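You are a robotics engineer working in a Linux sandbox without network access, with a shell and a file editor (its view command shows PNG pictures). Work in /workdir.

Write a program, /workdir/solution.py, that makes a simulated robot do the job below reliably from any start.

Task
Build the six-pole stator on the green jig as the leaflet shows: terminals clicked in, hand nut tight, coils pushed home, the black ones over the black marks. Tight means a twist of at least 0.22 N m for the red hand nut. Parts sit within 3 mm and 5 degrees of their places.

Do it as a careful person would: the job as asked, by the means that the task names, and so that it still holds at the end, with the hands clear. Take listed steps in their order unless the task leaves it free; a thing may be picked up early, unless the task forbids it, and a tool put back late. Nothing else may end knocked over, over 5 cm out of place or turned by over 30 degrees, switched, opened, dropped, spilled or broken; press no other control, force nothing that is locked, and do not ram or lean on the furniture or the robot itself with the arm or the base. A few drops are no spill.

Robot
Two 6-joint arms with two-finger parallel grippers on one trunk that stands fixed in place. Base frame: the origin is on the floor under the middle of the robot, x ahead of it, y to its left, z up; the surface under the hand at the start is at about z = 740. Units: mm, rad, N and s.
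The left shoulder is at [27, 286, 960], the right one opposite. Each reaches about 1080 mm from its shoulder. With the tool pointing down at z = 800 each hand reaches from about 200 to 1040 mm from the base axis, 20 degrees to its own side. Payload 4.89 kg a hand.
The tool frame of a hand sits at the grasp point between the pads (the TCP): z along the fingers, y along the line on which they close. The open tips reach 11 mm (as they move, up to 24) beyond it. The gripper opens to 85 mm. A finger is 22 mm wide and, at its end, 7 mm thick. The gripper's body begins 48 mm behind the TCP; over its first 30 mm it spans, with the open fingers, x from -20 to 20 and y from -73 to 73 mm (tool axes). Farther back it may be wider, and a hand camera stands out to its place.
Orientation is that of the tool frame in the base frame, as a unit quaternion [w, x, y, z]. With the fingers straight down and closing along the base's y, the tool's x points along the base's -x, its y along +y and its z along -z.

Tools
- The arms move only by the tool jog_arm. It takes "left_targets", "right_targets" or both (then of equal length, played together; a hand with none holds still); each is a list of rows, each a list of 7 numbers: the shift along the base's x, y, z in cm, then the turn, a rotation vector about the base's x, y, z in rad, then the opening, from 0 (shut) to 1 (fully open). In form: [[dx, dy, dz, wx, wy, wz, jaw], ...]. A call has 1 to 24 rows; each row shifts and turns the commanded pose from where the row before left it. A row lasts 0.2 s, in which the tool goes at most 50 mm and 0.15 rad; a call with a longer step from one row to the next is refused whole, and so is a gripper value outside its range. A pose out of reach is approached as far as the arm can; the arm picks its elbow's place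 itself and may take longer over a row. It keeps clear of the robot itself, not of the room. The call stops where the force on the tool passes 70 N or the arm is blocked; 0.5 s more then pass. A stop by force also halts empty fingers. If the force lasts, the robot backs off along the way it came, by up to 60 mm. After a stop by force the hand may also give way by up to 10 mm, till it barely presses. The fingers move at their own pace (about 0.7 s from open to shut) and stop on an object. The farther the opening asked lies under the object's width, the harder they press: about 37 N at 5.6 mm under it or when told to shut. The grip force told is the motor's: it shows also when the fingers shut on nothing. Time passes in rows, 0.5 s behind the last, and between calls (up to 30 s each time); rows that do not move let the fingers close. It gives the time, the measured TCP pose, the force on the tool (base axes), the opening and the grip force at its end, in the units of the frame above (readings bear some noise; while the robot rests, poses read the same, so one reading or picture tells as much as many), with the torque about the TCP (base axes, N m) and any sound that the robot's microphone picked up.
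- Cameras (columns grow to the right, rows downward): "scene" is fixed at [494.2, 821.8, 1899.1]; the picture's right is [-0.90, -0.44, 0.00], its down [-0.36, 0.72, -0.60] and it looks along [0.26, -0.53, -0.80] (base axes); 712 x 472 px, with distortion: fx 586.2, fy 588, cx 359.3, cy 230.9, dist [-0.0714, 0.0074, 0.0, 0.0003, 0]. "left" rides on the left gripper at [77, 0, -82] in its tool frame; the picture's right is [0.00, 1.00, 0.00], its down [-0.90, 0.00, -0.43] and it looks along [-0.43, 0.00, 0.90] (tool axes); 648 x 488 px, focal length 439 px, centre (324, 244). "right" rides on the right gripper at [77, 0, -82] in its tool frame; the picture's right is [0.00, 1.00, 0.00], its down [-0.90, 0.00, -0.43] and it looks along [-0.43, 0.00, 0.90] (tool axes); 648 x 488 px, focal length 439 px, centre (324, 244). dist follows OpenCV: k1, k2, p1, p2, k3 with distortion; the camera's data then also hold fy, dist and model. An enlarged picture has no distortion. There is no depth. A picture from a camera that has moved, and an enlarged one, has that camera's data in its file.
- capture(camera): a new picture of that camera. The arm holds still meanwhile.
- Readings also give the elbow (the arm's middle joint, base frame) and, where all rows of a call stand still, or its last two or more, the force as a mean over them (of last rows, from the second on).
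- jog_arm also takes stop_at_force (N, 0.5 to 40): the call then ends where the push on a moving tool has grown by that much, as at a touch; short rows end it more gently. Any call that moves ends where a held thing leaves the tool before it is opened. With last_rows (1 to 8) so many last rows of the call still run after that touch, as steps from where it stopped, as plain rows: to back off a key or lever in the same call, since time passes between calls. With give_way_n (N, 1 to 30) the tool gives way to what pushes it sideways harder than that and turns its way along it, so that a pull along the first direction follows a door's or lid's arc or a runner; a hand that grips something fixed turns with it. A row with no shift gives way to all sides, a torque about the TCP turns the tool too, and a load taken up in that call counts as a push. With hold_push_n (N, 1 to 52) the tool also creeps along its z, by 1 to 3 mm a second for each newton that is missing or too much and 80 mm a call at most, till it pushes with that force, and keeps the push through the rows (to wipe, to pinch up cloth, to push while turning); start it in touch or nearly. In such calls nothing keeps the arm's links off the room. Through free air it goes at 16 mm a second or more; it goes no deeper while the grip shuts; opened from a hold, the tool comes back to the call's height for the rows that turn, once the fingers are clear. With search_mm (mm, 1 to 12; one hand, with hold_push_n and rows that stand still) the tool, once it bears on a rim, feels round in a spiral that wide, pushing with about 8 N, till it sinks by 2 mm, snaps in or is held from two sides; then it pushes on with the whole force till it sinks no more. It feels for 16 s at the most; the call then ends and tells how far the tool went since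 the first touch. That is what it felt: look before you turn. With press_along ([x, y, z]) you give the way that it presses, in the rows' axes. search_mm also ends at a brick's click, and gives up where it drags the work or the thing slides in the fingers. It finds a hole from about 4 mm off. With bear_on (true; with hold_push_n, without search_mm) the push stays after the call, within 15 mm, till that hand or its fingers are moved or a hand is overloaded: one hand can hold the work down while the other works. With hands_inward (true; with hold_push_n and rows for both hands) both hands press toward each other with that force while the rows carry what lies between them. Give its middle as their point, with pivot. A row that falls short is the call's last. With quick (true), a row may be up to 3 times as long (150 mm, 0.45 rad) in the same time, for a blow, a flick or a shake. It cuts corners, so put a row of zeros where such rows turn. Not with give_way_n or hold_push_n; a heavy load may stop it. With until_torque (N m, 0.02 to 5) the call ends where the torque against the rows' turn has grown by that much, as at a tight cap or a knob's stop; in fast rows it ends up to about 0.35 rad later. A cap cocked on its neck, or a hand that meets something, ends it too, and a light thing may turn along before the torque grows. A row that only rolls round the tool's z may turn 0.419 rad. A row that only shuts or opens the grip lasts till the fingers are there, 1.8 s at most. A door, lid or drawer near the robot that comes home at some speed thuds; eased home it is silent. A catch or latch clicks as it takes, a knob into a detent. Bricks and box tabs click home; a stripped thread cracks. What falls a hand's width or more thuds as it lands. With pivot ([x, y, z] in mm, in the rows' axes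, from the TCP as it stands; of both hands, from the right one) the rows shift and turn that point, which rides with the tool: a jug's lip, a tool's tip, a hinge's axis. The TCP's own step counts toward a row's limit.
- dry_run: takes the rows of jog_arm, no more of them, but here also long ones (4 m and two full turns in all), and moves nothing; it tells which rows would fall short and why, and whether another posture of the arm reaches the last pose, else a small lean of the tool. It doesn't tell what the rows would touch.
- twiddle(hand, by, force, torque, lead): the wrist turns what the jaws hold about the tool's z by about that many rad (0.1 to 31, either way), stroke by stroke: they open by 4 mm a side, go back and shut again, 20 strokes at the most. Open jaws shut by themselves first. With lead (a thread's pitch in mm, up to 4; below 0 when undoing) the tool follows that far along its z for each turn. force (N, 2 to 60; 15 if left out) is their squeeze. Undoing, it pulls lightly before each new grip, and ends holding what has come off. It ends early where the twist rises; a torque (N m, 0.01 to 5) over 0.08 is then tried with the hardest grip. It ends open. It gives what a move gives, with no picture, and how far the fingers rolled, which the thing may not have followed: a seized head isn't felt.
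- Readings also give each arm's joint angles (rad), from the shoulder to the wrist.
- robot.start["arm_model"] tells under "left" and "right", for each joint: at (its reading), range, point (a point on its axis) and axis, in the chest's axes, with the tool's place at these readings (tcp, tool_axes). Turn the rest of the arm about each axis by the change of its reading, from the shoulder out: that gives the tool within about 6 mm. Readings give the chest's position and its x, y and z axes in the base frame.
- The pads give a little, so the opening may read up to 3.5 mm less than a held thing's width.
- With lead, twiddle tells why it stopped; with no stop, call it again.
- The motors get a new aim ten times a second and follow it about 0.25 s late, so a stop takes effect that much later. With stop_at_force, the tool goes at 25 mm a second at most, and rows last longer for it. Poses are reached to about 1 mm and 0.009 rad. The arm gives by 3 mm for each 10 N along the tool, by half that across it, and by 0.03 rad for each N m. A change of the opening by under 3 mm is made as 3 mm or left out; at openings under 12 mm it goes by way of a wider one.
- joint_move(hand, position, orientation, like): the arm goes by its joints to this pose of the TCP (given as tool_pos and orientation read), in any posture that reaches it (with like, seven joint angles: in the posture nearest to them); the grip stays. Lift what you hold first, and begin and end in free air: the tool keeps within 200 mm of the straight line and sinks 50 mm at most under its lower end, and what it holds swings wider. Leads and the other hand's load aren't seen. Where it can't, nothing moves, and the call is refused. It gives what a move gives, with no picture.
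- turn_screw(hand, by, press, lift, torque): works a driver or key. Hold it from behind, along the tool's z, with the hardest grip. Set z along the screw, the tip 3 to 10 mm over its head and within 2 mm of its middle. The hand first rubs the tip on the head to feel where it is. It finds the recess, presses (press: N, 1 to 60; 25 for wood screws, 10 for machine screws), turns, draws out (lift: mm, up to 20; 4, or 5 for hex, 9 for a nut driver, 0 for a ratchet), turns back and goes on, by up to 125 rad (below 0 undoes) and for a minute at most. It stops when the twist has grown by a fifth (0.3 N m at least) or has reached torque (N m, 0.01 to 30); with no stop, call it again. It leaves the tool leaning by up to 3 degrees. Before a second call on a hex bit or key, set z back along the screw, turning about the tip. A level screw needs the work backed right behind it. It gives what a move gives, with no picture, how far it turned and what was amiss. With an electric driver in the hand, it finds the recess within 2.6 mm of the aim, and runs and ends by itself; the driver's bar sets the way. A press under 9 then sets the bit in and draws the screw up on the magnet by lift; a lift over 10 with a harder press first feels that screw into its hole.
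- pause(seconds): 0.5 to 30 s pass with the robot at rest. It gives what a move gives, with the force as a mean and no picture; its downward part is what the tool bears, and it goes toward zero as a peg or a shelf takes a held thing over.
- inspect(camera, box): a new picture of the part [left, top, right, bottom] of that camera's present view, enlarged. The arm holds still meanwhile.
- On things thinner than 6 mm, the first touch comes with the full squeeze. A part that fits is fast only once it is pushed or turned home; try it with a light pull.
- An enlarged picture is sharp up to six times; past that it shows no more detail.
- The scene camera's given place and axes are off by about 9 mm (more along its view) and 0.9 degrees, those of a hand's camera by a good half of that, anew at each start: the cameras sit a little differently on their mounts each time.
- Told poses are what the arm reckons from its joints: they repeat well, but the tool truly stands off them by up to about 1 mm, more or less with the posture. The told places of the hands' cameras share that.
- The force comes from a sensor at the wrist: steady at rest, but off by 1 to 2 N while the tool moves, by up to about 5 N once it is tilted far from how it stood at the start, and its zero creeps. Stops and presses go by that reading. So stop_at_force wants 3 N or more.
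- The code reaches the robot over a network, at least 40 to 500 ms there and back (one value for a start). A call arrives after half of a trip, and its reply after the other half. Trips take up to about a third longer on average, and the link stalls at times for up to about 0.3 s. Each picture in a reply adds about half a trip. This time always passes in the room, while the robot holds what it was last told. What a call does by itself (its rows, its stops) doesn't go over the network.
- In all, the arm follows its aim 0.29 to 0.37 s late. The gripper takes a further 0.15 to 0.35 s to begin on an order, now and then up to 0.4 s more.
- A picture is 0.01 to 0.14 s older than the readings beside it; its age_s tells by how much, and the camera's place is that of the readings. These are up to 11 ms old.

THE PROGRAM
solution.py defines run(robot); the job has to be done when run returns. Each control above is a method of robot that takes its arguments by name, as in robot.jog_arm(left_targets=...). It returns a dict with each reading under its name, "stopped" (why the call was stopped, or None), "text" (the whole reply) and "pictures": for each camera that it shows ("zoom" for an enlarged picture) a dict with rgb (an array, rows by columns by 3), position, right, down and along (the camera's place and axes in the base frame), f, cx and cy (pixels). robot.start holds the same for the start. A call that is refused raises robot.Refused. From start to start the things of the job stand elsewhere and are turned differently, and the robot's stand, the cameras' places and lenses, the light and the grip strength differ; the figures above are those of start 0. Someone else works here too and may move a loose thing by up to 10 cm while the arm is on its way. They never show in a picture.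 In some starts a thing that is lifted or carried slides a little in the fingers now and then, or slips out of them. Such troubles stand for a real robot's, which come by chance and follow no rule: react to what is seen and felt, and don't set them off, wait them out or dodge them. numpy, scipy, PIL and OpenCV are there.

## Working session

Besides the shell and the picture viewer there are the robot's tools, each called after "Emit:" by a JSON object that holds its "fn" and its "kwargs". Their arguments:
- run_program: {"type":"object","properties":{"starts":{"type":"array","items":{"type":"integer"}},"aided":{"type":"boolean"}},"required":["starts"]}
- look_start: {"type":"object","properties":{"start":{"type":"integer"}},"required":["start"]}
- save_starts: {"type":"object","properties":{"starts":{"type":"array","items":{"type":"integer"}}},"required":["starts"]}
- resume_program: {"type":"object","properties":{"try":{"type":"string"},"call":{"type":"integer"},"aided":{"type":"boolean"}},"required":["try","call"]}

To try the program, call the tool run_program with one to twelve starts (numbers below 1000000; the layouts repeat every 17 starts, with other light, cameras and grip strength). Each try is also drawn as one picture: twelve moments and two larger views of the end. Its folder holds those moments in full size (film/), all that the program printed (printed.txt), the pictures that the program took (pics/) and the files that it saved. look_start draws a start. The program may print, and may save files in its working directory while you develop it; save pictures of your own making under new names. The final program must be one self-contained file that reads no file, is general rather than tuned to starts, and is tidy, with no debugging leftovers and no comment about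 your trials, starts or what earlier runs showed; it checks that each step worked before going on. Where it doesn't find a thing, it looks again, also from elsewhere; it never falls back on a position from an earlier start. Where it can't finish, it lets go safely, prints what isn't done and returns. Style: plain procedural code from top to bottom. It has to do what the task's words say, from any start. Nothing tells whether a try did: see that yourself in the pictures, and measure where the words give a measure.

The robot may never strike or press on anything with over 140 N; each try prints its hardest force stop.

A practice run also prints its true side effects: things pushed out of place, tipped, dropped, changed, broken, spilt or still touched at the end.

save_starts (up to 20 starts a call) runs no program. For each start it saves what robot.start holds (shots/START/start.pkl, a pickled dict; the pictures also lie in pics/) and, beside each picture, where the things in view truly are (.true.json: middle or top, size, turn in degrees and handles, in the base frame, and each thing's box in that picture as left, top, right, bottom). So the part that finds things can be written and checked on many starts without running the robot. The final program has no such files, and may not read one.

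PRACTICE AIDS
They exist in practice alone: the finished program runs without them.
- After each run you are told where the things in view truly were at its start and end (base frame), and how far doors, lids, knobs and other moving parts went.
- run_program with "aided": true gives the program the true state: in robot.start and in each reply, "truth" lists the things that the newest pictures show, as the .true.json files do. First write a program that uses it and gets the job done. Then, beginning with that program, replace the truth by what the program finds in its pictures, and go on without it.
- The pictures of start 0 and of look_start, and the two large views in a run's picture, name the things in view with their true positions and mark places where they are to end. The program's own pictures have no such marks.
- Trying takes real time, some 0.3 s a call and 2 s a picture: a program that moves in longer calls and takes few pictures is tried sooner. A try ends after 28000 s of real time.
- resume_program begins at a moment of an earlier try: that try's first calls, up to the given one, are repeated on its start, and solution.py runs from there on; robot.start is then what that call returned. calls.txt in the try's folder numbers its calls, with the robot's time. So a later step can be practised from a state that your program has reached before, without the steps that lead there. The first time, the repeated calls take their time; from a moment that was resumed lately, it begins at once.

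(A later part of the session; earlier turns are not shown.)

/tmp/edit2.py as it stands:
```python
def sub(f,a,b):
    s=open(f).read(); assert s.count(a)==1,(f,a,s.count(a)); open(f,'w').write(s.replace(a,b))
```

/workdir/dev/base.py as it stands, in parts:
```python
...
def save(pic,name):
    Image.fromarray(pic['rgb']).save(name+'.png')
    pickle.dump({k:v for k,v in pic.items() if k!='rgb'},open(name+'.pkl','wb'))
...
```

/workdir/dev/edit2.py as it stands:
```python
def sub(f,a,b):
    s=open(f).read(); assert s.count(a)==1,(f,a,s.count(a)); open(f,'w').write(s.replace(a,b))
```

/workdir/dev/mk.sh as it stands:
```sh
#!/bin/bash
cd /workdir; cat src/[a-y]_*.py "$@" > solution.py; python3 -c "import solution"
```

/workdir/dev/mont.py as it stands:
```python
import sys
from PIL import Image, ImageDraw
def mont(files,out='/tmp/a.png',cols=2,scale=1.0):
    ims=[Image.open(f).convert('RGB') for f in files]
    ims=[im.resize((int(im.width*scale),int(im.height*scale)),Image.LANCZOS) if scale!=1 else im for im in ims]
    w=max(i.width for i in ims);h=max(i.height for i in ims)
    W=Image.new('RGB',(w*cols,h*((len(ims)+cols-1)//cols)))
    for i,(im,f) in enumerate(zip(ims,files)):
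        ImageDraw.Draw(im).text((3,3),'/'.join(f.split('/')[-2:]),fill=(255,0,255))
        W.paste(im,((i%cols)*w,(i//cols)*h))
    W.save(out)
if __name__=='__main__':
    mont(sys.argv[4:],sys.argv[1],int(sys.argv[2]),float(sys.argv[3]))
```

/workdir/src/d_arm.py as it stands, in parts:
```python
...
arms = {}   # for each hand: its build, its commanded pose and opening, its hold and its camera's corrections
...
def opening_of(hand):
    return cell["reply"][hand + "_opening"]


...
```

```bash
cd /workdir && cat src/d_arm.py
```

```text
# ----------------------------------------------------------------------------
# Moving the arms and taking pictures.
# ----------------------------------------------------------------------------

HANDS = ("left", "right")
FULL_OPENING = 85.0
CAMERA_MOUNT = pose((77, 0, -82), np.array([Y, unit([-0.9023, 0, -0.431]), unit([-0.431, 0, 0.9023])]).T)
ROLL_LIMIT = 2.9
TRAVEL_HEIGHT, CARRY_HEIGHT = 135.0, 50.0

cell = {}   # the robot, its last reply, the table's height, the jig's pose, what lies about and what has gone wrong
arms = {}   # for each hand: its build, its commanded pose and opening, its hold and its camera's corrections


def set_up(robot):
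    cell.update(robot=robot, reply=robot.start, table=740.0, jig=None, fixtures=[], parts=[], built=[],
                record=[], snapped=False, lead=None, failed=[])
    for hand in HANDS:
        model = robot.start["arm_model"][hand]
        points, axes = np.array(model["point"]), np.array(model["axis"])
        arms[hand] = dict(
            base=points[0] + robot.start["chest position"],
            span=sum(np.linalg.norm(np.cross(b - a, axes[1])) for a, b in (points[[1, 3]], points[[3, 4]])),
            offset=(points[6] - points[0]) @ axes[1], wrist=abs((points[6] - points[5]) @ axes[5]),
            length=abs((np.array(model["tcp"]) - points[5]) @ axes[6]),
            opening=FULL_OPENING, hold=None, parked=False, mount=np.eye(4), shift=np.zeros(3), bias=np.zeros(3))
        arms[hand].update(aim=tool_pose(hand), told_mount=told_mount(hand))


def told_mount(hand):
    """Where the camera is told to sit on the hand: at its usual place, unless it is clearly moved along its view."""
    camera = place(inverse(tool_pose(hand)), cell["robot"].start["pictures"][hand]["position"])
    along = (camera[2] - CAMERA_MOUNT[2, 3]) / CAMERA_MOUNT[2, 2]
    return CAMERA_MOUNT @ pose(along * Z) if abs(along) > 1.1 else CAMERA_MOUNT


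def other(hand):
    return HANDS[1 - HANDS.index(hand)]


def tool_pose(hand):
    w, x, y, z = cell["reply"][hand + "_orientation"]
    return pose(cell["reply"][hand + "_tool_pos"] + arms[hand]["bias"], Rotation.from_quat([x, y, z, w]).as_matrix())


def opening_of(hand):
    return cell["reply"][hand + "_opening"]


def force_on(hand):
    return np.array(cell["reply"][hand + "_contact_force"])


def posture(hand, T):
    """At one pose or many: how far the arm is stretched (1 is straight), its wrist's roll, and points on its links."""
    arm = arms[hand]
    wrist = T[..., :3, 3] - arm["length"] * T[..., :3, 2] - arm["base"]
    swing = np.arctan2(wrist[..., 1], wrist[..., 0]) - np.arcsin(
        arm["offset"] / np.maximum(np.hypot(wrist[..., 0], wrist[..., 1]), abs(arm["offset"])))
    side = np.stack([-np.sin(swing), np.cos(swing), 0 * swing], -1)
    ahead = unit(np.cross(T[..., :3, 2], side))
    corner = wrist - arm["wrist"] * ahead
    forearm = corner - arm["offset"] * side
    roll = np.arctan2(dot(ahead, T[..., :3, 1]), -dot(ahead, T[..., :3, 0]))
    links = np.array([share * forearm for share in np.linspace(0.65, 1, 6)] + [(forearm + corner) / 2, corner])
    return np.linalg.norm(forearm, axis=-1) / arm["span"], roll, links + arm["base"]


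def reachable(hand, T, most=0.985, roll_limit=ROLL_LIMIT):
    """Whether the arm can take the pose, or each of many, clear of the table, the work and the parked other hand."""
    stretch, roll, links = posture(hand, T)
    clear = links[..., 2] > cell["table"] + 100
    if cell["jig"] is not None:
        clear &= np.linalg.norm(links - place(cell["jig"], STACK_TOP * Z), axis=-1) > 120
    across = T[..., 1, 3] * np.sign(arms[other(hand)]["base"][1])
    return ((stretch > 0.3) & (stretch < most) & (np.abs(roll) < roll_limit)
            & clear.all(0) & (across < 80 + 0.4 * T[..., 0, 3]))


def poses_between(hand, A, B, step):
    """Poses along the straight line, with the wrist rolling the way that its joint allows."""
    rolls = [posture(hand, T)[1] for T in (A, B)]
    first, last = [T[:3, :3] @ turn(-roll * Z) for T, roll in zip((A, B), rolls)]
    swing, roll = turn_of(last @ first.T), rolls[1] - rolls[0]
    count = max(1, math.ceil(gap(A, B)[0] / step), math.ceil((np.linalg.norm(swing) + abs(roll)) / 0.145))
    return [pose(A[:3, 3] + s * (B - A)[:3, 3], turn(s * swing) @ first @ turn((rolls[0] + s * roll) * Z))
            for s in np.arange(1, count + 1) / count]


def within_reach(hand, T):
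    """The pose, drawn level toward the shoulder if the arm would be stretched out at it."""
    inward = unit((arms[hand]["base"] - place(T, -arms[hand]["length"] * Z)) * [1, 1, 0])
    return next((P for P in (shifted(T, by * inward) for by in range(0, 400, 2)) if posture(hand, P)[0] < 0.995), T)


def take_in(reply):
    """Keeps a reply, and notes a snap that was heard and the place where a hand finds itself empty."""
    cell["reply"] = reply
    cell["snapped"] |= "snap" in reply["text"] or "click" in reply["text"]
    if "left the tool" in (reply["stopped"] or ""):
        cell["reply"] = dict(cell["robot"].pause(seconds=1.0), stopped=reply["stopped"])
    for hand in HANDS:
        if arms[hand]["hold"] and opening_of(hand) < arms[hand]["opening"] + 2:
            arms[hand]["hold"], cell["lead"] = None, place(tool_pose(hand), (0, 0, 20))


def jog(hand, waypoints=(), opening=None, step=40.0, rest=1, **options):
    """Moves through the waypoints and rests for some rows, unless it is stopped on the way."""
    arm = arms[hand]
    if opening is not None:
        arm["opening"] = min(FULL_OPENING, max(0.0, opening))
    path = [arm["aim"]]
    for T in waypoints:
        for P in [] if np.allclose(path[-1], T) else poses_between(hand, path[-1], T, step):
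            P = within_reach(hand, P)
            path += [P] if gap(path[-1], P)[0] < 48 else poses_between(hand, path[-1], P, step)
    path += [path[-1]] * rest
    for first in range(0, len(path) - 1, 24):
        piece = path[first:first + 25]
        rows = [np.r_[(B - A)[:3, 3] / 10, turn_of(B[:3, :3] @ A[:3, :3].T), arm["opening"] / FULL_OPENING].tolist()
                for A, B in zip(piece, piece[1:])]
        take_in(cell["robot"].jog_arm(**{hand + "_targets": rows}, **options))
        (distance, angle), load = gap(piece[-1], tool_pose(hand)), np.linalg.norm(force_on(hand))
        stopped = cell["reply"]["stopped"] or "out of reach" in cell["reply"]["text"]
        lost = distance > 1.3 + 0.7 * load or angle > 0.02 + 0.003 * load
        arm["aim"] = tool_pose(hand) if stopped or lost else piece[-1]
        if stopped:
            break


def move_by(hand, by):
    jog(hand, [shifted(arms[hand]["aim"], by)], step=10.0)


def set_opening(hand, opening):
    jog(hand, opening=opening)


def sync(hand):
    """In free air, takes the measured pose as the one that further moves start from."""
    arms[hand]["aim"] = tool_pose(hand)


def height_of(T):
    """How far the shut gripper is over the table at this pose."""
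    return place(T, gripper_points(0.0))[:, 2].min() - cell["table"]


def lifted(T, height=TRAVEL_HEIGHT):
    return shifted(T, max(0.0, height - height_of(T)) * Z)


def room_at(T):
    """How far the open gripper is from the fixtures at this pose."""
    return clearance(cell["fixtures"], place(T, gripper_points(FULL_OPENING)))


def low_way(hand, way, T):
    """The way to a pose for a hand with a part in it, sunk to where both just keep clear, so that no fall is far."""
    hold, slabs = arms[hand]["hold"], cell["fixtures"] + slabs_of(cell["built"] + cell["parts"])
    load = place(inverse(hold["grip"]["G"]), POINTS[hold["kind"]][::4])
    body = np.vstack([gripper_points(hold["grip"]["width"]), load])

    def clear(P):
        points = place(P, body)
        height = points[:, 2].min() - cell["table"]
        return height > CARRY_HEIGHT and clearance(slabs, points, 21.0) > 20 and reachable(hand, P)

    def lowest(P):
        return P[2, 3] - max(itertools.takewhile(lambda by: clear(shifted(P, -by * Z)), range(0, 100, 6)), default=0)

    path = way[:1] + [P for A, B in zip(way, way[1:]) for P in poses_between(hand, A, B, 30.0)]
    heights = maximum_filter1d([arms[hand]["aim"][2, 3], *map(lowest, path), T[2, 3]], 3)[1:-1]
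    return [shifted(P, (height - P[2, 3]) * Z) for P, height in zip(path, heights)]


def travel(hand, T, opening=None):
    """Goes up, across and down to a pose in free air, round any fixture in the way. Returns whether it got there."""
    if not arms[other(hand)]["parked"] and not arms[other(hand)]["hold"] and not park(other(hand)):
        return False
    arms[hand]["parked"] = False
    start, end = lifted(arms[hand]["aim"]), lifted(T)
    way = [start, end]
    room = min(room_at(P) for P in poses_between(hand, start, end, 40.0)[::2])
    if room < min(12, room_at(start) - 1, room_at(end) - 1):
        way = [start, shifted(start, -90 * X), shifted(end, -90 * X), end]
    jog(hand, (low_way(hand, way, T) if arms[hand]["hold"] else way) + [T], opening, rest=2)
    sync(hand)
    return gap(T, tool_pose(hand))[0] < 6


def park(hand):
    """Takes the hand out of the other's way. Returns whether it got there."""
    T = pose((430, math.copysign(480, arms[hand]["base"][1]), cell["table"] + 270), DOWN)
    start = lifted(arms[hand]["aim"], TRAVEL_HEIGHT + 20)
    jog(hand, [start, shifted(start, -60 * unit((start[:3, 3] - arms[hand]["base"]) * [1, 1, 0])), T])
    sync(hand)
    arms[hand]["parked"] = gap(T, tool_pose(hand))[0] < 50
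    return arms[hand]["parked"]


def camera_pose(hand, T):
    return T @ CAMERA_MOUNT @ arms[hand]["mount"]


def look(hand, point=None, radius=None):
    """A view from the hand's camera: whole, or enlarged to show this much about a point."""
    if point is None:
        picture = cell["robot"].capture(camera=hand)["pictures"][hand]
    else:
        whole = cell["robot"].start["pictures"][hand]
        size = np.array(whole["rgb"].shape[1::-1])
        now = dict(T=camera_pose(hand, tool_pose(hand)), f=whole["f"], centre=np.array([whole["cx"], whole["cy"]]))
        pixel, depth = project(now, point)
        half = size * np.clip(radius * whole["f"] / depth / size[1], 1 / 12, 0.49)
        middle = np.clip(pixel, half, size - half)
        box = np.r_[middle - half, middle + half].tolist()
        picture = cell["robot"].inspect(camera=hand, box=box)["pictures"]["zoom"]
    axes = Rotation.from_matrix(np.array([picture["right"], picture["down"], picture["along"]]).T).as_matrix()
    tool = pose(picture["position"] + arms[hand]["shift"], axes) @ inverse(arms[hand]["told_mount"])
    change = tool[:3, 3] - tool_pose(hand)[:3, 3]
    arms[hand]["bias"] = arms[hand]["bias"] + change
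    arms[hand]["aim"] = shifted(arms[hand]["aim"], change)
    return dict(rgb=picture["rgb"], f=picture["f"], centre=np.array([picture["cx"], picture["cy"]]) - 0.5, hand=hand,
                tool=tool, T=camera_pose(hand, tool), fingers=finger_slabs(tool, opening_of(hand)))


def viewing_pose(hand, point, distance, roll=0.0, lean=0.0, swing=0.0):
    """A reachable pose that shows the point just above the picture's middle, leaning no more than it must."""
    toward = point - arms[hand]["base"]
    yaw = math.atan2(toward[1], toward[0]) + swing
    for tilt in np.arange(lean, 1.2, 0.1):
        R = turn(yaw * Z) @ turn(-tilt * Y) @ DOWN @ turn(roll * Z)
        T = pose(point - R @ place(CAMERA_MOUNT, distance * unit([0, -0.12, 1])), R)
        if reachable(hand, T, 0.97) and room_at(T) > 12 and height_of(T) > 60:
            return T
    return None
```

```bash
cd /workdir && cat > dev/endpics.py <<'E'
"""Montage of the last close-ups of each run (the final coil checks show the whole stator)."""
import sys, glob
sys.path.insert(0,'dev')
from PIL import Image, ImageDraw
runs=sys.argv[2:]
W,H=324,244
per=3
cols=2
im=Image.new('RGB',(W*per*cols,H*((len(runs)+cols-1)//cols)))
for i,r in enumerate(runs):
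    fs=sorted(glob.glob(r.rstrip('/')+'/pics/*_zoom.png'),key=lambda f:int(f.split('/')[-1].split('_')[0]))
    for j,f in enumerate([fs[-6],fs[-5],fs[-1]]):
        p=Image.open(f).convert('RGB').resize((W,H),Image.LANCZOS)
        ImageDraw.Draw(p).text((3,3),r.rstrip('/').split('/')[-1]+' '+f.split('/')[-1],fill=(255,0,255))
        im.paste(p,(((i%cols)*per+j)*W,(i//cols)*H))
im.save(sys.argv[1])
E
python3 dev/endpics.py /tmp/e.png runs/049_start20*
```

```text
(no output)
```

View /tmp/e.png

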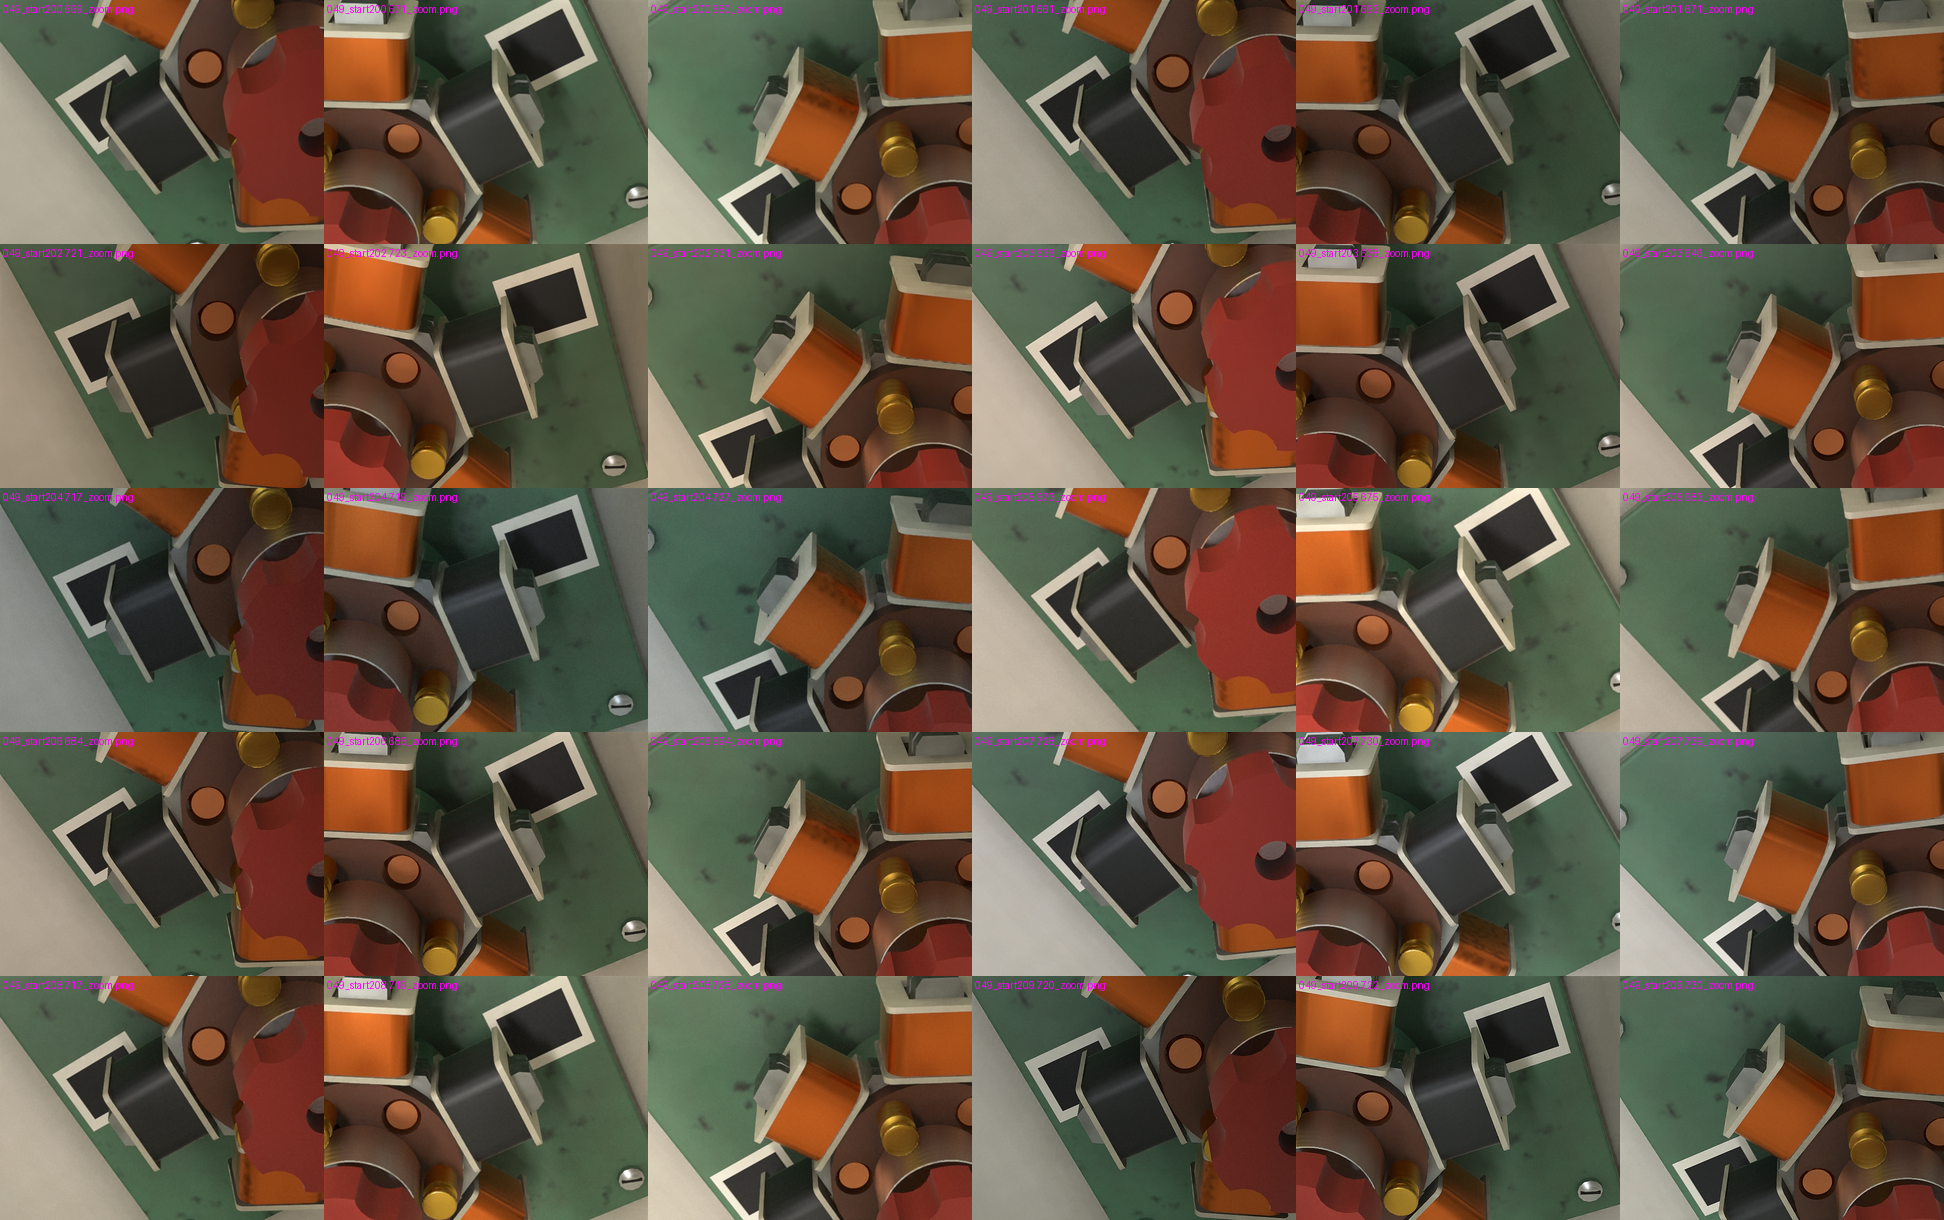

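```bash
cd /workdir && python3 dev/sum.py runs/048_start101/ | grep -v "stops so far" | grep -v "build pl/" | grep -v "seated_gap (1\." | cut -c1-170; cat dev/tr.sh
```

```text
== runs/048_start101/ The stator is built.
 L45 [0:pack] #69 jog_arm left pos[670.7, 379.8, 792.0] open 54.3 row 5 left: the held thing left the tool
 L48 [0:pack] < pick_up False cpu0
 L49 [0:pack] > search pack [671.71 379.22 772.2 ] t=192.0 call=72
 L313 [6:plate] #234 jog_arm right pos[669.8, 50.6, 899.1] open 45.2 row 17 right: the held thing left the tool
 L316 [6:plate] < slide_in False cpu1
 L324 [6:plate] < seated_gap None cpu1
 L331 [6:plate] < seated_gap None cpu1
 L338 [6:plate] < seated_gap None cpu1
 L345 [6:plate] < seated_gap None cpu1
 L346 [6:plate] < finish False cpu3
 L347 [6:plate] > search plate [671.34  49.48 879.66] t=634.7 call=247
 L357 [6:plate] < stray_on_work <plate [538.8 -41.5 744.1] up[-0. -0.  1.] s1.00 rise0.05> cpu83
 L868 [11:terminal] #491 jog_arm left pos[626.9, 47.3, 863.7] open 0.0 row 17 left: the held thing left the tool
 L871 [11:terminal] < slide_in False cpu1
 L879 [11:terminal] < seated_gap None cpu0
 L886 [11:terminal] < seated_gap None cpu0
 L893 [11:terminal] < seated_gap None cpu0
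 L900 [11:terminal] < seated_gap None cpu0
 L901 [11:terminal] < finish False cpu2
 L902 [11:terminal] > search terminal [627.87  44.16 844.1 ] t=1308.8 call=503
 L912 [11:terminal] < stray_on_work <terminal [622.7  72.4 757.5] up[ 1. -0.  0.] s1.00 rise0.10> cpu34
 L922 [11:terminal] ! plan <terminal [622.7  72.4 757.5] up[ 1. -0.  0.] s1.00 rise0.10> rel [-49.  23. -24.] shift pl/0515.pkl
 L1376 [18:copper coil] #760 jog_arm left pos[614.5, -176.5, 827.3] open 16.4 row 5 left: the held thing left the tool
 L1379 [18:copper coil] < slide_in False cpu1
 L1380 [18:copper coil] > search copper coil [ 615.86 -176.75  807.79] t=2125.1 call=761
 L1403 [18:copper coil] #777 jog_arm right pos[604.8, -150.8, 840.6] open 16.9 row 7 right: the held thing left the tool
 L1406 [18:copper coil] > search copper coil [ 604.95 -154.05  821.13] t=2180.6 call=778
#!/bin/bash
# tr.sh RUN from to
sed -n "$2,$3p" /workdir/runs/$1/trace.txt | awk '/fit\[triangulated\]|fit\[seated_gap\]|fit\[held_pose\]/{k=$1; for(i=1;i<=NF;i++) if($i=="share"){s=$(i+1); v=$(i-1)}; if(k==pk&&v==pv){printf " %s",s} else {if(pk!="")print ""; printf "   %s %s %s",k,v,s}; pk=k;pv=v;next} {if(pk!="")print ""; pk=""; print}' | grep -v -E "^ *> (best_|true_grip|line_up|slide_in|seated_gap|finish|free_hands)|< free_hands|< best_(move|handover) None" | sed -e 's/jog_arm //; s/stop_at_force/sf/; s/ M\[[^]]*\]//; s/stop=None//; s/; the commanded pose.*heard/ heard/; s/; the commanded pose.*//' | cut -c1-${4:-190}
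```

```bash
cd /workdir && cat src/h_handle.py
```

```text
# ----------------------------------------------------------------------------
# Picking up, handing over and setting down. A hold names a hand, a kind of part
# and its pose T, the grip, and the opening and the way back that this needs.
# ----------------------------------------------------------------------------

def holding(hold):
    width = hold["grip"]["width"]
    return arms[hold["hand"]]["hold"] is not None and width - 5.5 < opening_of(hold["hand"]) < width + 3


def grasp(hold):
    arms[hold["hand"]]["hold"] = hold
    set_opening(hold["hand"], hold["grip"]["width"] - 10)
    return holding(hold)


def release(hand, opening):
    arms[hand]["hold"] = None
    set_opening(hand, opening)


def feel_to(hand, waypoints, force=5.0, step=1.5):
    """Moves slowly until it feels this force. Returns how far it stays short of the last waypoint."""
    way = unit((waypoints[-1] - (waypoints[-2] if len(waypoints) > 1 else arms[hand]["aim"]))[:3, 3])
    jog(hand, waypoints, step=step, stop_at_force=force)
    return (waypoints[-1] - tool_pose(hand))[:3, 3] @ way


def last_look(hand, kind, T):
    """The part's pose as the hand sees it from close by, unless the work hides it; None if it has gone."""
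    view = look(hand, place(T, MIDDLES[kind]), SIZES[kind] + 6)
    sync(hand)
    if in_sight(dict(kind=kind, T=T), eye_of(view)) < 0.5:
        return T
    T, share = best_of(fit([view], SHAPES[kind], T, (2, 2, 0.3, 0.003, 0.003, 0.05), reach, cover_slabs())
                       for reach in ((0.9, 0.6, 0.4, 0.3), (2.0, 1.2, 0.7, 0.4, 0.3)))
    return T if share > 0.5 else None


def let_go(hold):
    release(hold["hand"], hold["opening"])
    move_by(hold["hand"], hold["back"])
    sync(hold["hand"])


def lift(hold):
    """Grips what lies between the fingers and lifts it. Lets go of it, where it was, if that fails."""
    hand, start = hold["hand"], arms[hold["hand"]]["aim"]
    if grasp(hold) and feel_to(hand, [shifted(start, hold["back"])], 15.0, 5.0) < 5 and holding(hold):
        return True
    if arms[hand]["hold"] and gap(start, arms[hand]["aim"])[0] > 1:
        feel_to(hand, [start], step=2.0)
    let_go(hold)
    return False


def pick_up(part, hold):
    """Comes down on the part, grips and lifts it. Returns whether the hand holds it."""
    hand, G, back = hold["hand"], hold["grip"]["G"], hold["back"]
    T = shifted(hold["T"], 0.5 * part["rise"] * Z)
    forget(part)
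    cell["lead"] = middle_of(part)
    cell["failed"].append(T @ G)
    T = last_look(hand, part["kind"], T) if travel(hand, shifted(T @ G, back), hold["opening"]) else None
    if T is None:
        return False
    short = feel_to(hand, [shifted(T @ G, 0.75 * back), T @ G], step=2.0)
    if short > 2.5:
        let_go(hold)
        return False
    if cell["reply"]["stopped"]:
        move_by(hand, 0.8 * unit(back))
    if not lift(hold):
        return False
    cell.update(lead=None, failed=cell["failed"][:-1])
    return True


def nudge(part, push):
    """Pushes a part, which can't be gripped where it lies, with the fingertips."""
    hand, T, back = push["hand"], push["T"], push["back"]
    forget(part)
    cell["lead"] = middle_of(part) + push["push"]
    cell["failed"].append(T)
    if travel(hand, shifted(T, back), push["opening"]):
        if feel_to(hand, [T], 4.0, 2.0) < 4:
            feel_to(hand, [shifted(arms[hand]["aim"], push["push"] + 0.5 * Z)], 10.0, 2.0)
        feel_to(hand, [shifted(arms[hand]["aim"], back)], 15.0, 5.0)


def held_pose(view, kind, G):
    """Where the view shows the part in the fingers, and how well; it may have slid, swung or spun between the pads.

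    One view tells little of the depth, so a pose counts less the more it is turned, or lies across the pads, from the
    expected one, and if it accounts for far fewer edges.
    """
    def edge_count(P):
        return len(visible_edges(view, SHAPES[kind], P, work_slabs())[0]) + 1

    def fitted(start, reach):
        spread = (2.0, 0.4, 1.5, 0.02, 0.08, 0.03)
        P, share = fit([view], SHAPES[kind], start, spread, reach, work_slabs(), view["tool"][:3, :3])
        share *= min(1.0, edge_count(P) / fewest)
        across = (inverse(view["tool"]) @ P @ inverse(T) @ pads)[0, 3]
        return P, share - 0.012 * max(0.0, abs(across) - 2) - 0.12 * gap(P, T)[1]

    T, fine = view["tool"] @ inverse(G), (0.9, 0.6, 0.4, 0.3)
    pads, fewest = view["tool"] @ pose((0, 0, tip_reach(opening_of(view["hand"])) - 3)), 0.8 * edge_count(T)
    best = best_of(fitted(T, reach) for reach in (fine, (2.0, 1.2, *fine[1:])))
    if kind == "plate" and best[1] < 0.85:
        best = best_of([best] + [fitted(T @ spin(a * DEG), (1.6, *fine)) for a in range(-33, 34, 6)])
    for enough, span, slides, swings in ((0.88, 3, range(-6, 4), [0]), (0.85, 12, range(0, 16), [0]),
                                         (0.8, 12, range(0, 14, 2), range(-50, 51, 4))):
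        if best[1] < enough:
            guesses = [pads @ pose((0, 0, z), turn(a * DEG * Y)) @ inverse(pads) @ T for a in swings for z in slides]
            results = seek(view, SHAPES[kind], guesses, span, min(0.45, SIZES[kind] / 25), work_slabs(), pads[:3, 2])
            rival = best_of(fitted(P, fine) for _, P in results[:6])
            best = rival if rival[1] > best[1] + 0.06 else best
    return best


def true_grip(hold):
    """Looks at the part in the fingers. Returns the grip as it is, or None if the part doesn't show there."""
    hand, kind, G = hold["hand"], hold["kind"], hold["grip"]["G"]
    view = look(hand, place(tool_pose(hand) @ inverse(G), MIDDLES[kind]), SIZES[kind] + 8)
    T, share = held_pose(view, kind, G)
    return inverse(T) @ view["tool"] if share > 0.5 else None


def set_down(hold):
    """Carries the part to the hold's pose on the table and lets it go, unless it is lost on the way."""
    hand, G = hold["hand"], hold["grip"]["G"]
    if not travel(hand, shifted(hold["T"] @ G, HOVER * Z)) or not arms[hand]["hold"]:
        return
    seen = true_grip(hold)
    T = hold["T"] @ G
    if seen is not None and gap(seen, G)[1] < 0.3 and reachable(hand, hold["T"] @ seen):
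        T = hold["T"] @ seen
    sync(hand)
    feel_to(hand, [shifted(T, (HOVER - 8) * Z), shifted(T, (-1.0 if seen is not None else -8.0) * Z)], 4.0, 2.0)
    if arms[hand]["hold"]:
        let_go(hold)
        cell["parts"].append(dict(kind=hold["kind"], T=hold["T"], share=1.01))


def free_hand(hand):
    """Sets down what the hand holds: on a side on which it rests or else as it hangs in the upright hand."""
    kind, grip, spot = arms[hand]["hold"]["kind"], arms[hand]["hold"]["grip"], free_spot(None)
    for up in SET_DOWN[kind] + [Z]:
        end = best_hold(hand, kind, grip, set_down_poses(kind, up, spot), surroundings(None, -3.0), 67)
        if end:
            set_down(end)
        if not arms[hand]["hold"]:
            return
    if travel(hand, pose(spot + 100 * Z, DOWN)):
        feel_to(hand, [pose(spot + 15 * Z, DOWN)], 4.0, 2.5)
        release(hand, opening_of(hand) + 13)
        move_by(hand, HOVER * Z)
        cell["lead"] = spot


def free_hands():
    for hand in HANDS:
        if arms[hand]["hold"]:
            free_hand(hand)


def hand_over(give, meeting, take):
    """Passes the part from one hand to the other. Returns whether the other has it."""
    giver, taker, kind = give["hand"], take["hand"], give["kind"]
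    T, G = meeting["T"], meeting["grip"]["G"]
    arrived = travel(giver, T @ give["grip"]["G"])
    held = true_grip(give) if arrived and holding(give) else None
    if held is None:
        return False
    T = tool_pose(giver) @ inverse(held)
    if not travel(taker, T @ G @ pose((0, 0, -60)), take["grip"]["width"] + 12) or not holding(give):
        return False
    fingers = finger_slabs(tool_pose(giver), opening_of(giver))
    for distance in (24, 10):
        jog(taker, [T @ G @ pose((0, 0, -distance))], step=10.0, rest=2)
        view = look(taker, place(T, MIDDLES[kind]), 18)
        guesses = [P for _, P in seek(view, SHAPES[kind], [T], 4, 0.3, fingers, T[:3, 2])]
        T, share = best_of(fit([view], SHAPES[kind], P, (1.5, 1.5, 1.5, 0.02, 0.02, 0.02), cover=fingers)
                           for P in guesses + [T])
        sync(taker)
    taken = share > 0.5 and holding(give) and feel_to(taker, [T @ G @ pose((0, 0, -6)), T @ G]) < 2.0
    taken = taken and grasp(take)
    if taken:
        release(giver, give["grip"]["width"] + 10)
        move_by(giver, -50 * tool_pose(giver)[:3, 2])
    else:
        release(taker, take["grip"]["width"] + 12)
        move_by(taker, -60 * tool_pose(taker)[:3, 2])
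    return taken
```

```bash
cd /workdir && grep -n -E "do_step|undo_step|snap|click|heard|! plan" runs/048_start101/trace.txt | cut -c1-190 | sed -n 20,75p
```

```text
579:< undo_step True cpu11
580:> do_step <step plate [ 0.  0. 14.]> t=945.6 call=351
619:< do_step True cpu11
620:> do_step <step terminal [18. 11. 15.]> t=1005.1 call=376
712:  #416 jog_arm left {'stop_at_force': 26.0} pos[679.6, 32.2, 831.5] F[-0.1, -0.3, 14.6] M[0.18, 0.17, 0.02] open 8.8 g32.9 stop=None heard: snap
724:< do_step True cpu15
725:> do_step <step terminal [-18.  11.  15.]> t=1107.8 call=419
810:  #457 jog_arm left {'stop_at_force': 26.0} pos[679.4, 68.2, 830.4] F[-0.7, 0.6, 14.8] M[0.16, 0.18, 0.02] open 8.8 g33.5 stop=None heard: snap
822:< do_step True cpu12
823:> do_step <step terminal [ -0. -21.  15.]> t=1201.6 call=460
922: ! plan <terminal [622.7  72.4 757.5] up[ 1. -0.  0.] s1.00 rise0.10> rel [-49.  23. -24.] shift pl/0515.pkl
1029:  #559 jog_arm left {'stop_at_force': 26.0} pos[646.6, 50.9, 830.6] F[1.0, -0.3, 13.9] M[0.12, 0.08, 0.04] open 8.8 g32.8 stop=None heard: snap
1041:< do_step True cpu73
1042:> do_step <step collar [ 0.  0. 20.]> t=1491.3 call=562
1082:< do_step True cpu6
1088:> do_step <step nut [ 0.  0. 40.]> t=1566.8 call=594
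1142:< do_step True cpu8
1143:> do_step <step black coil [38.  0.  7.]> t=1787.9 call=622
1153: ! plan <black coil [674.3 -64.5 755.6] up[-0. -0.  1.] s1.00 rise-0.22> rel [   3. -114.  -26.] build pl/0633.pkl
1212:< do_step True cpu9
1213:> do_step <step black coil [-38.   0.   7.]> t=1860.8 call=651
1263:< do_step True cpu8
1264:> do_step <step copper coil [19. 33.  7.]> t=1932.9 call=681
1308:< do_step True cpu7
1309:> do_step <step copper coil [-19.  33.   7.]> t=2005.8 call=711
1358:< do_step True cpu8
1359:> do_step <step copper coil [-19. -33.   7.]> t=2080.0 call=742
1480:< do_step True cpu54
1481:> do_step <step copper coil [ 19. -33.   7.]> t=2297.6 call=821
1525:< do_step True cpu6
```

```bash
cd /workdir && dev/tr.sh 048_start108 1155 1200 200; python3 dev/mont.py /tmp/a.png 2 1.0 runs/048_start108/ov/223.jpg runs/048_start108/ov/224.jpg
```

```text
   fit[held_pose] v223 0.40 0.44 0.74 0.82 0.33 0.80 0.36 0.79
    held v223 copper coil 0.71 slid [ 6.6  0.1 10.1] [  0.  -33.9   0.2]
   < true_grip [11.09 -0.06 24.62] r[   0.3 -146.1   -0. ] cpu3
  < line_up None cpu3
 < slide_in False cpu3
 > set_down <right w26.9 o39.9 c0.0 tilt0 tool[590. -58. 776.] G[ 0.   0.  19.9]> t=1859.2 call=621
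   fit[held_pose] v224 0.17 0.19 0.28 0.27 0.21 0.21 0.15 0.19 0.41 0.39 0.43 0.40 0.42 0.46 0.74 0.48 0.79 0.81 0.81 0.36
   held v224 copper coil 0.72 slid [ 6.3  0.1 10. ] [  0.  -30.9   0.2]
  < true_grip [10.51 -0.06 25.25] r[   0.3 -149.1   -0. ] cpu3
  #624 right {'sf': 4.0} pos[590.0, -60.6, 786.2] F[0.2, 0.0, -0.3] open 26.6 g38.9 stop=stopped in row 13 (right hand): the force on the tool changed by as much as was asked
  #625 right {} pos[590.0, -60.6, 786.2] F[-0.2, -0.3, -0.8] open 39.6 g0.1  
 < set_down None cpu3
 > examine <copper coil [589.9 -58.4 756.4] up[0. 0. 1.] s1.01 rise0.00> t=1875.9 call=626
   fit[triangulated] v227 0.60 0.59 0.83 0.86
 < examine <copper coil [596.4 -55.2 755.6] up[-0.  0.  1.] s1.00 rise-0.16> cpu5
```

View /tmp/a.png

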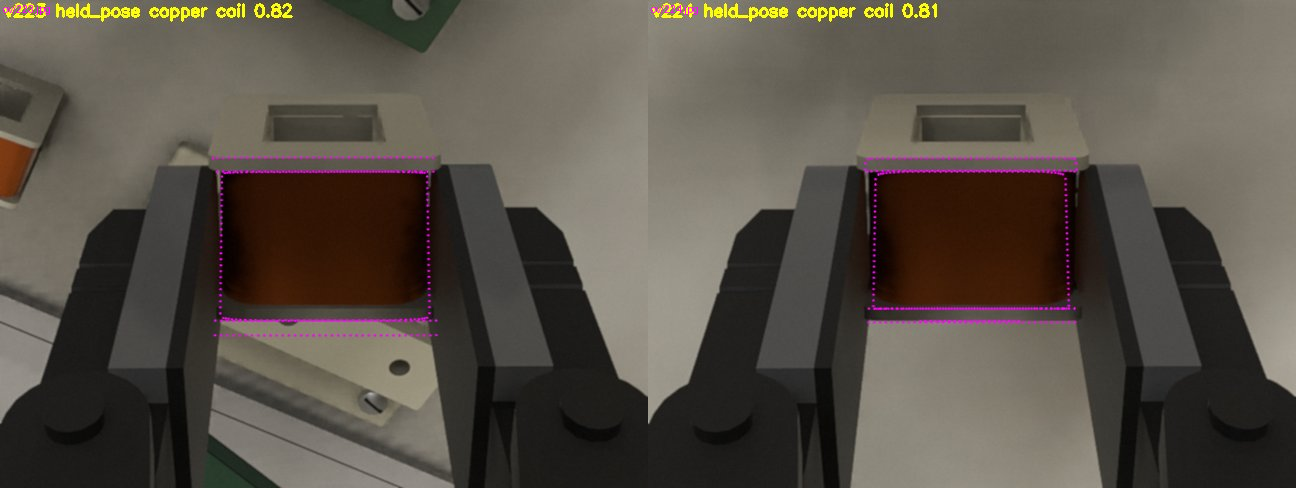

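```bash
cd /workdir && python3 - <<'E'
exec(open('/workdir/dev/edit2.py').read())
sub('src/d_arm.py','''        if arms[hand]["hold"] and opening_of(hand) < arms[hand]["opening"] + 2:
''','''        if arms[hand]["hold"] and opening_of(hand) < arms[hand]["opening"] + 2:
            print(f"The {hand} hand has lost or missed a {arms[hand]['hold']['kind']}.")
''')
E
sed -n 70,86p src/d_arm.py; dev/mk.sh dev/dbg.py
```

```text
def reachable(hand, T, most=0.985, roll_limit=ROLL_LIMIT):
    """Whether the arm can take the pose, or each of many, clear of the table, the work and the parked other hand."""
    stretch, roll, links = posture(hand, T)
    clear = links[..., 2] > cell["table"] + 100
    if cell["jig"] is not None:
        clear &= np.linalg.norm(links - place(cell["jig"], STACK_TOP * Z), axis=-1) > 120
    across = T[..., 1, 3] * np.sign(arms[other(hand)]["base"][1])
    return ((stretch > 0.3) & (stretch < most) & (np.abs(roll) < roll_limit)
            & clear.all(0) & (across < 80 + 0.4 * T[..., 0, 3]))


def poses_between(hand, A, B, step):
    """Poses along the straight line, with the wrist rolling the way that its joint allows."""
    rolls = [posture(hand, T)[1] for T in (A, B)]
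    first, last = [T[:3, :3] @ turn(-roll * Z) for T, roll in zip((A, B), rolls)]
    swing, roll = turn_of(last @ first.T), rolls[1] - rolls[0]
```

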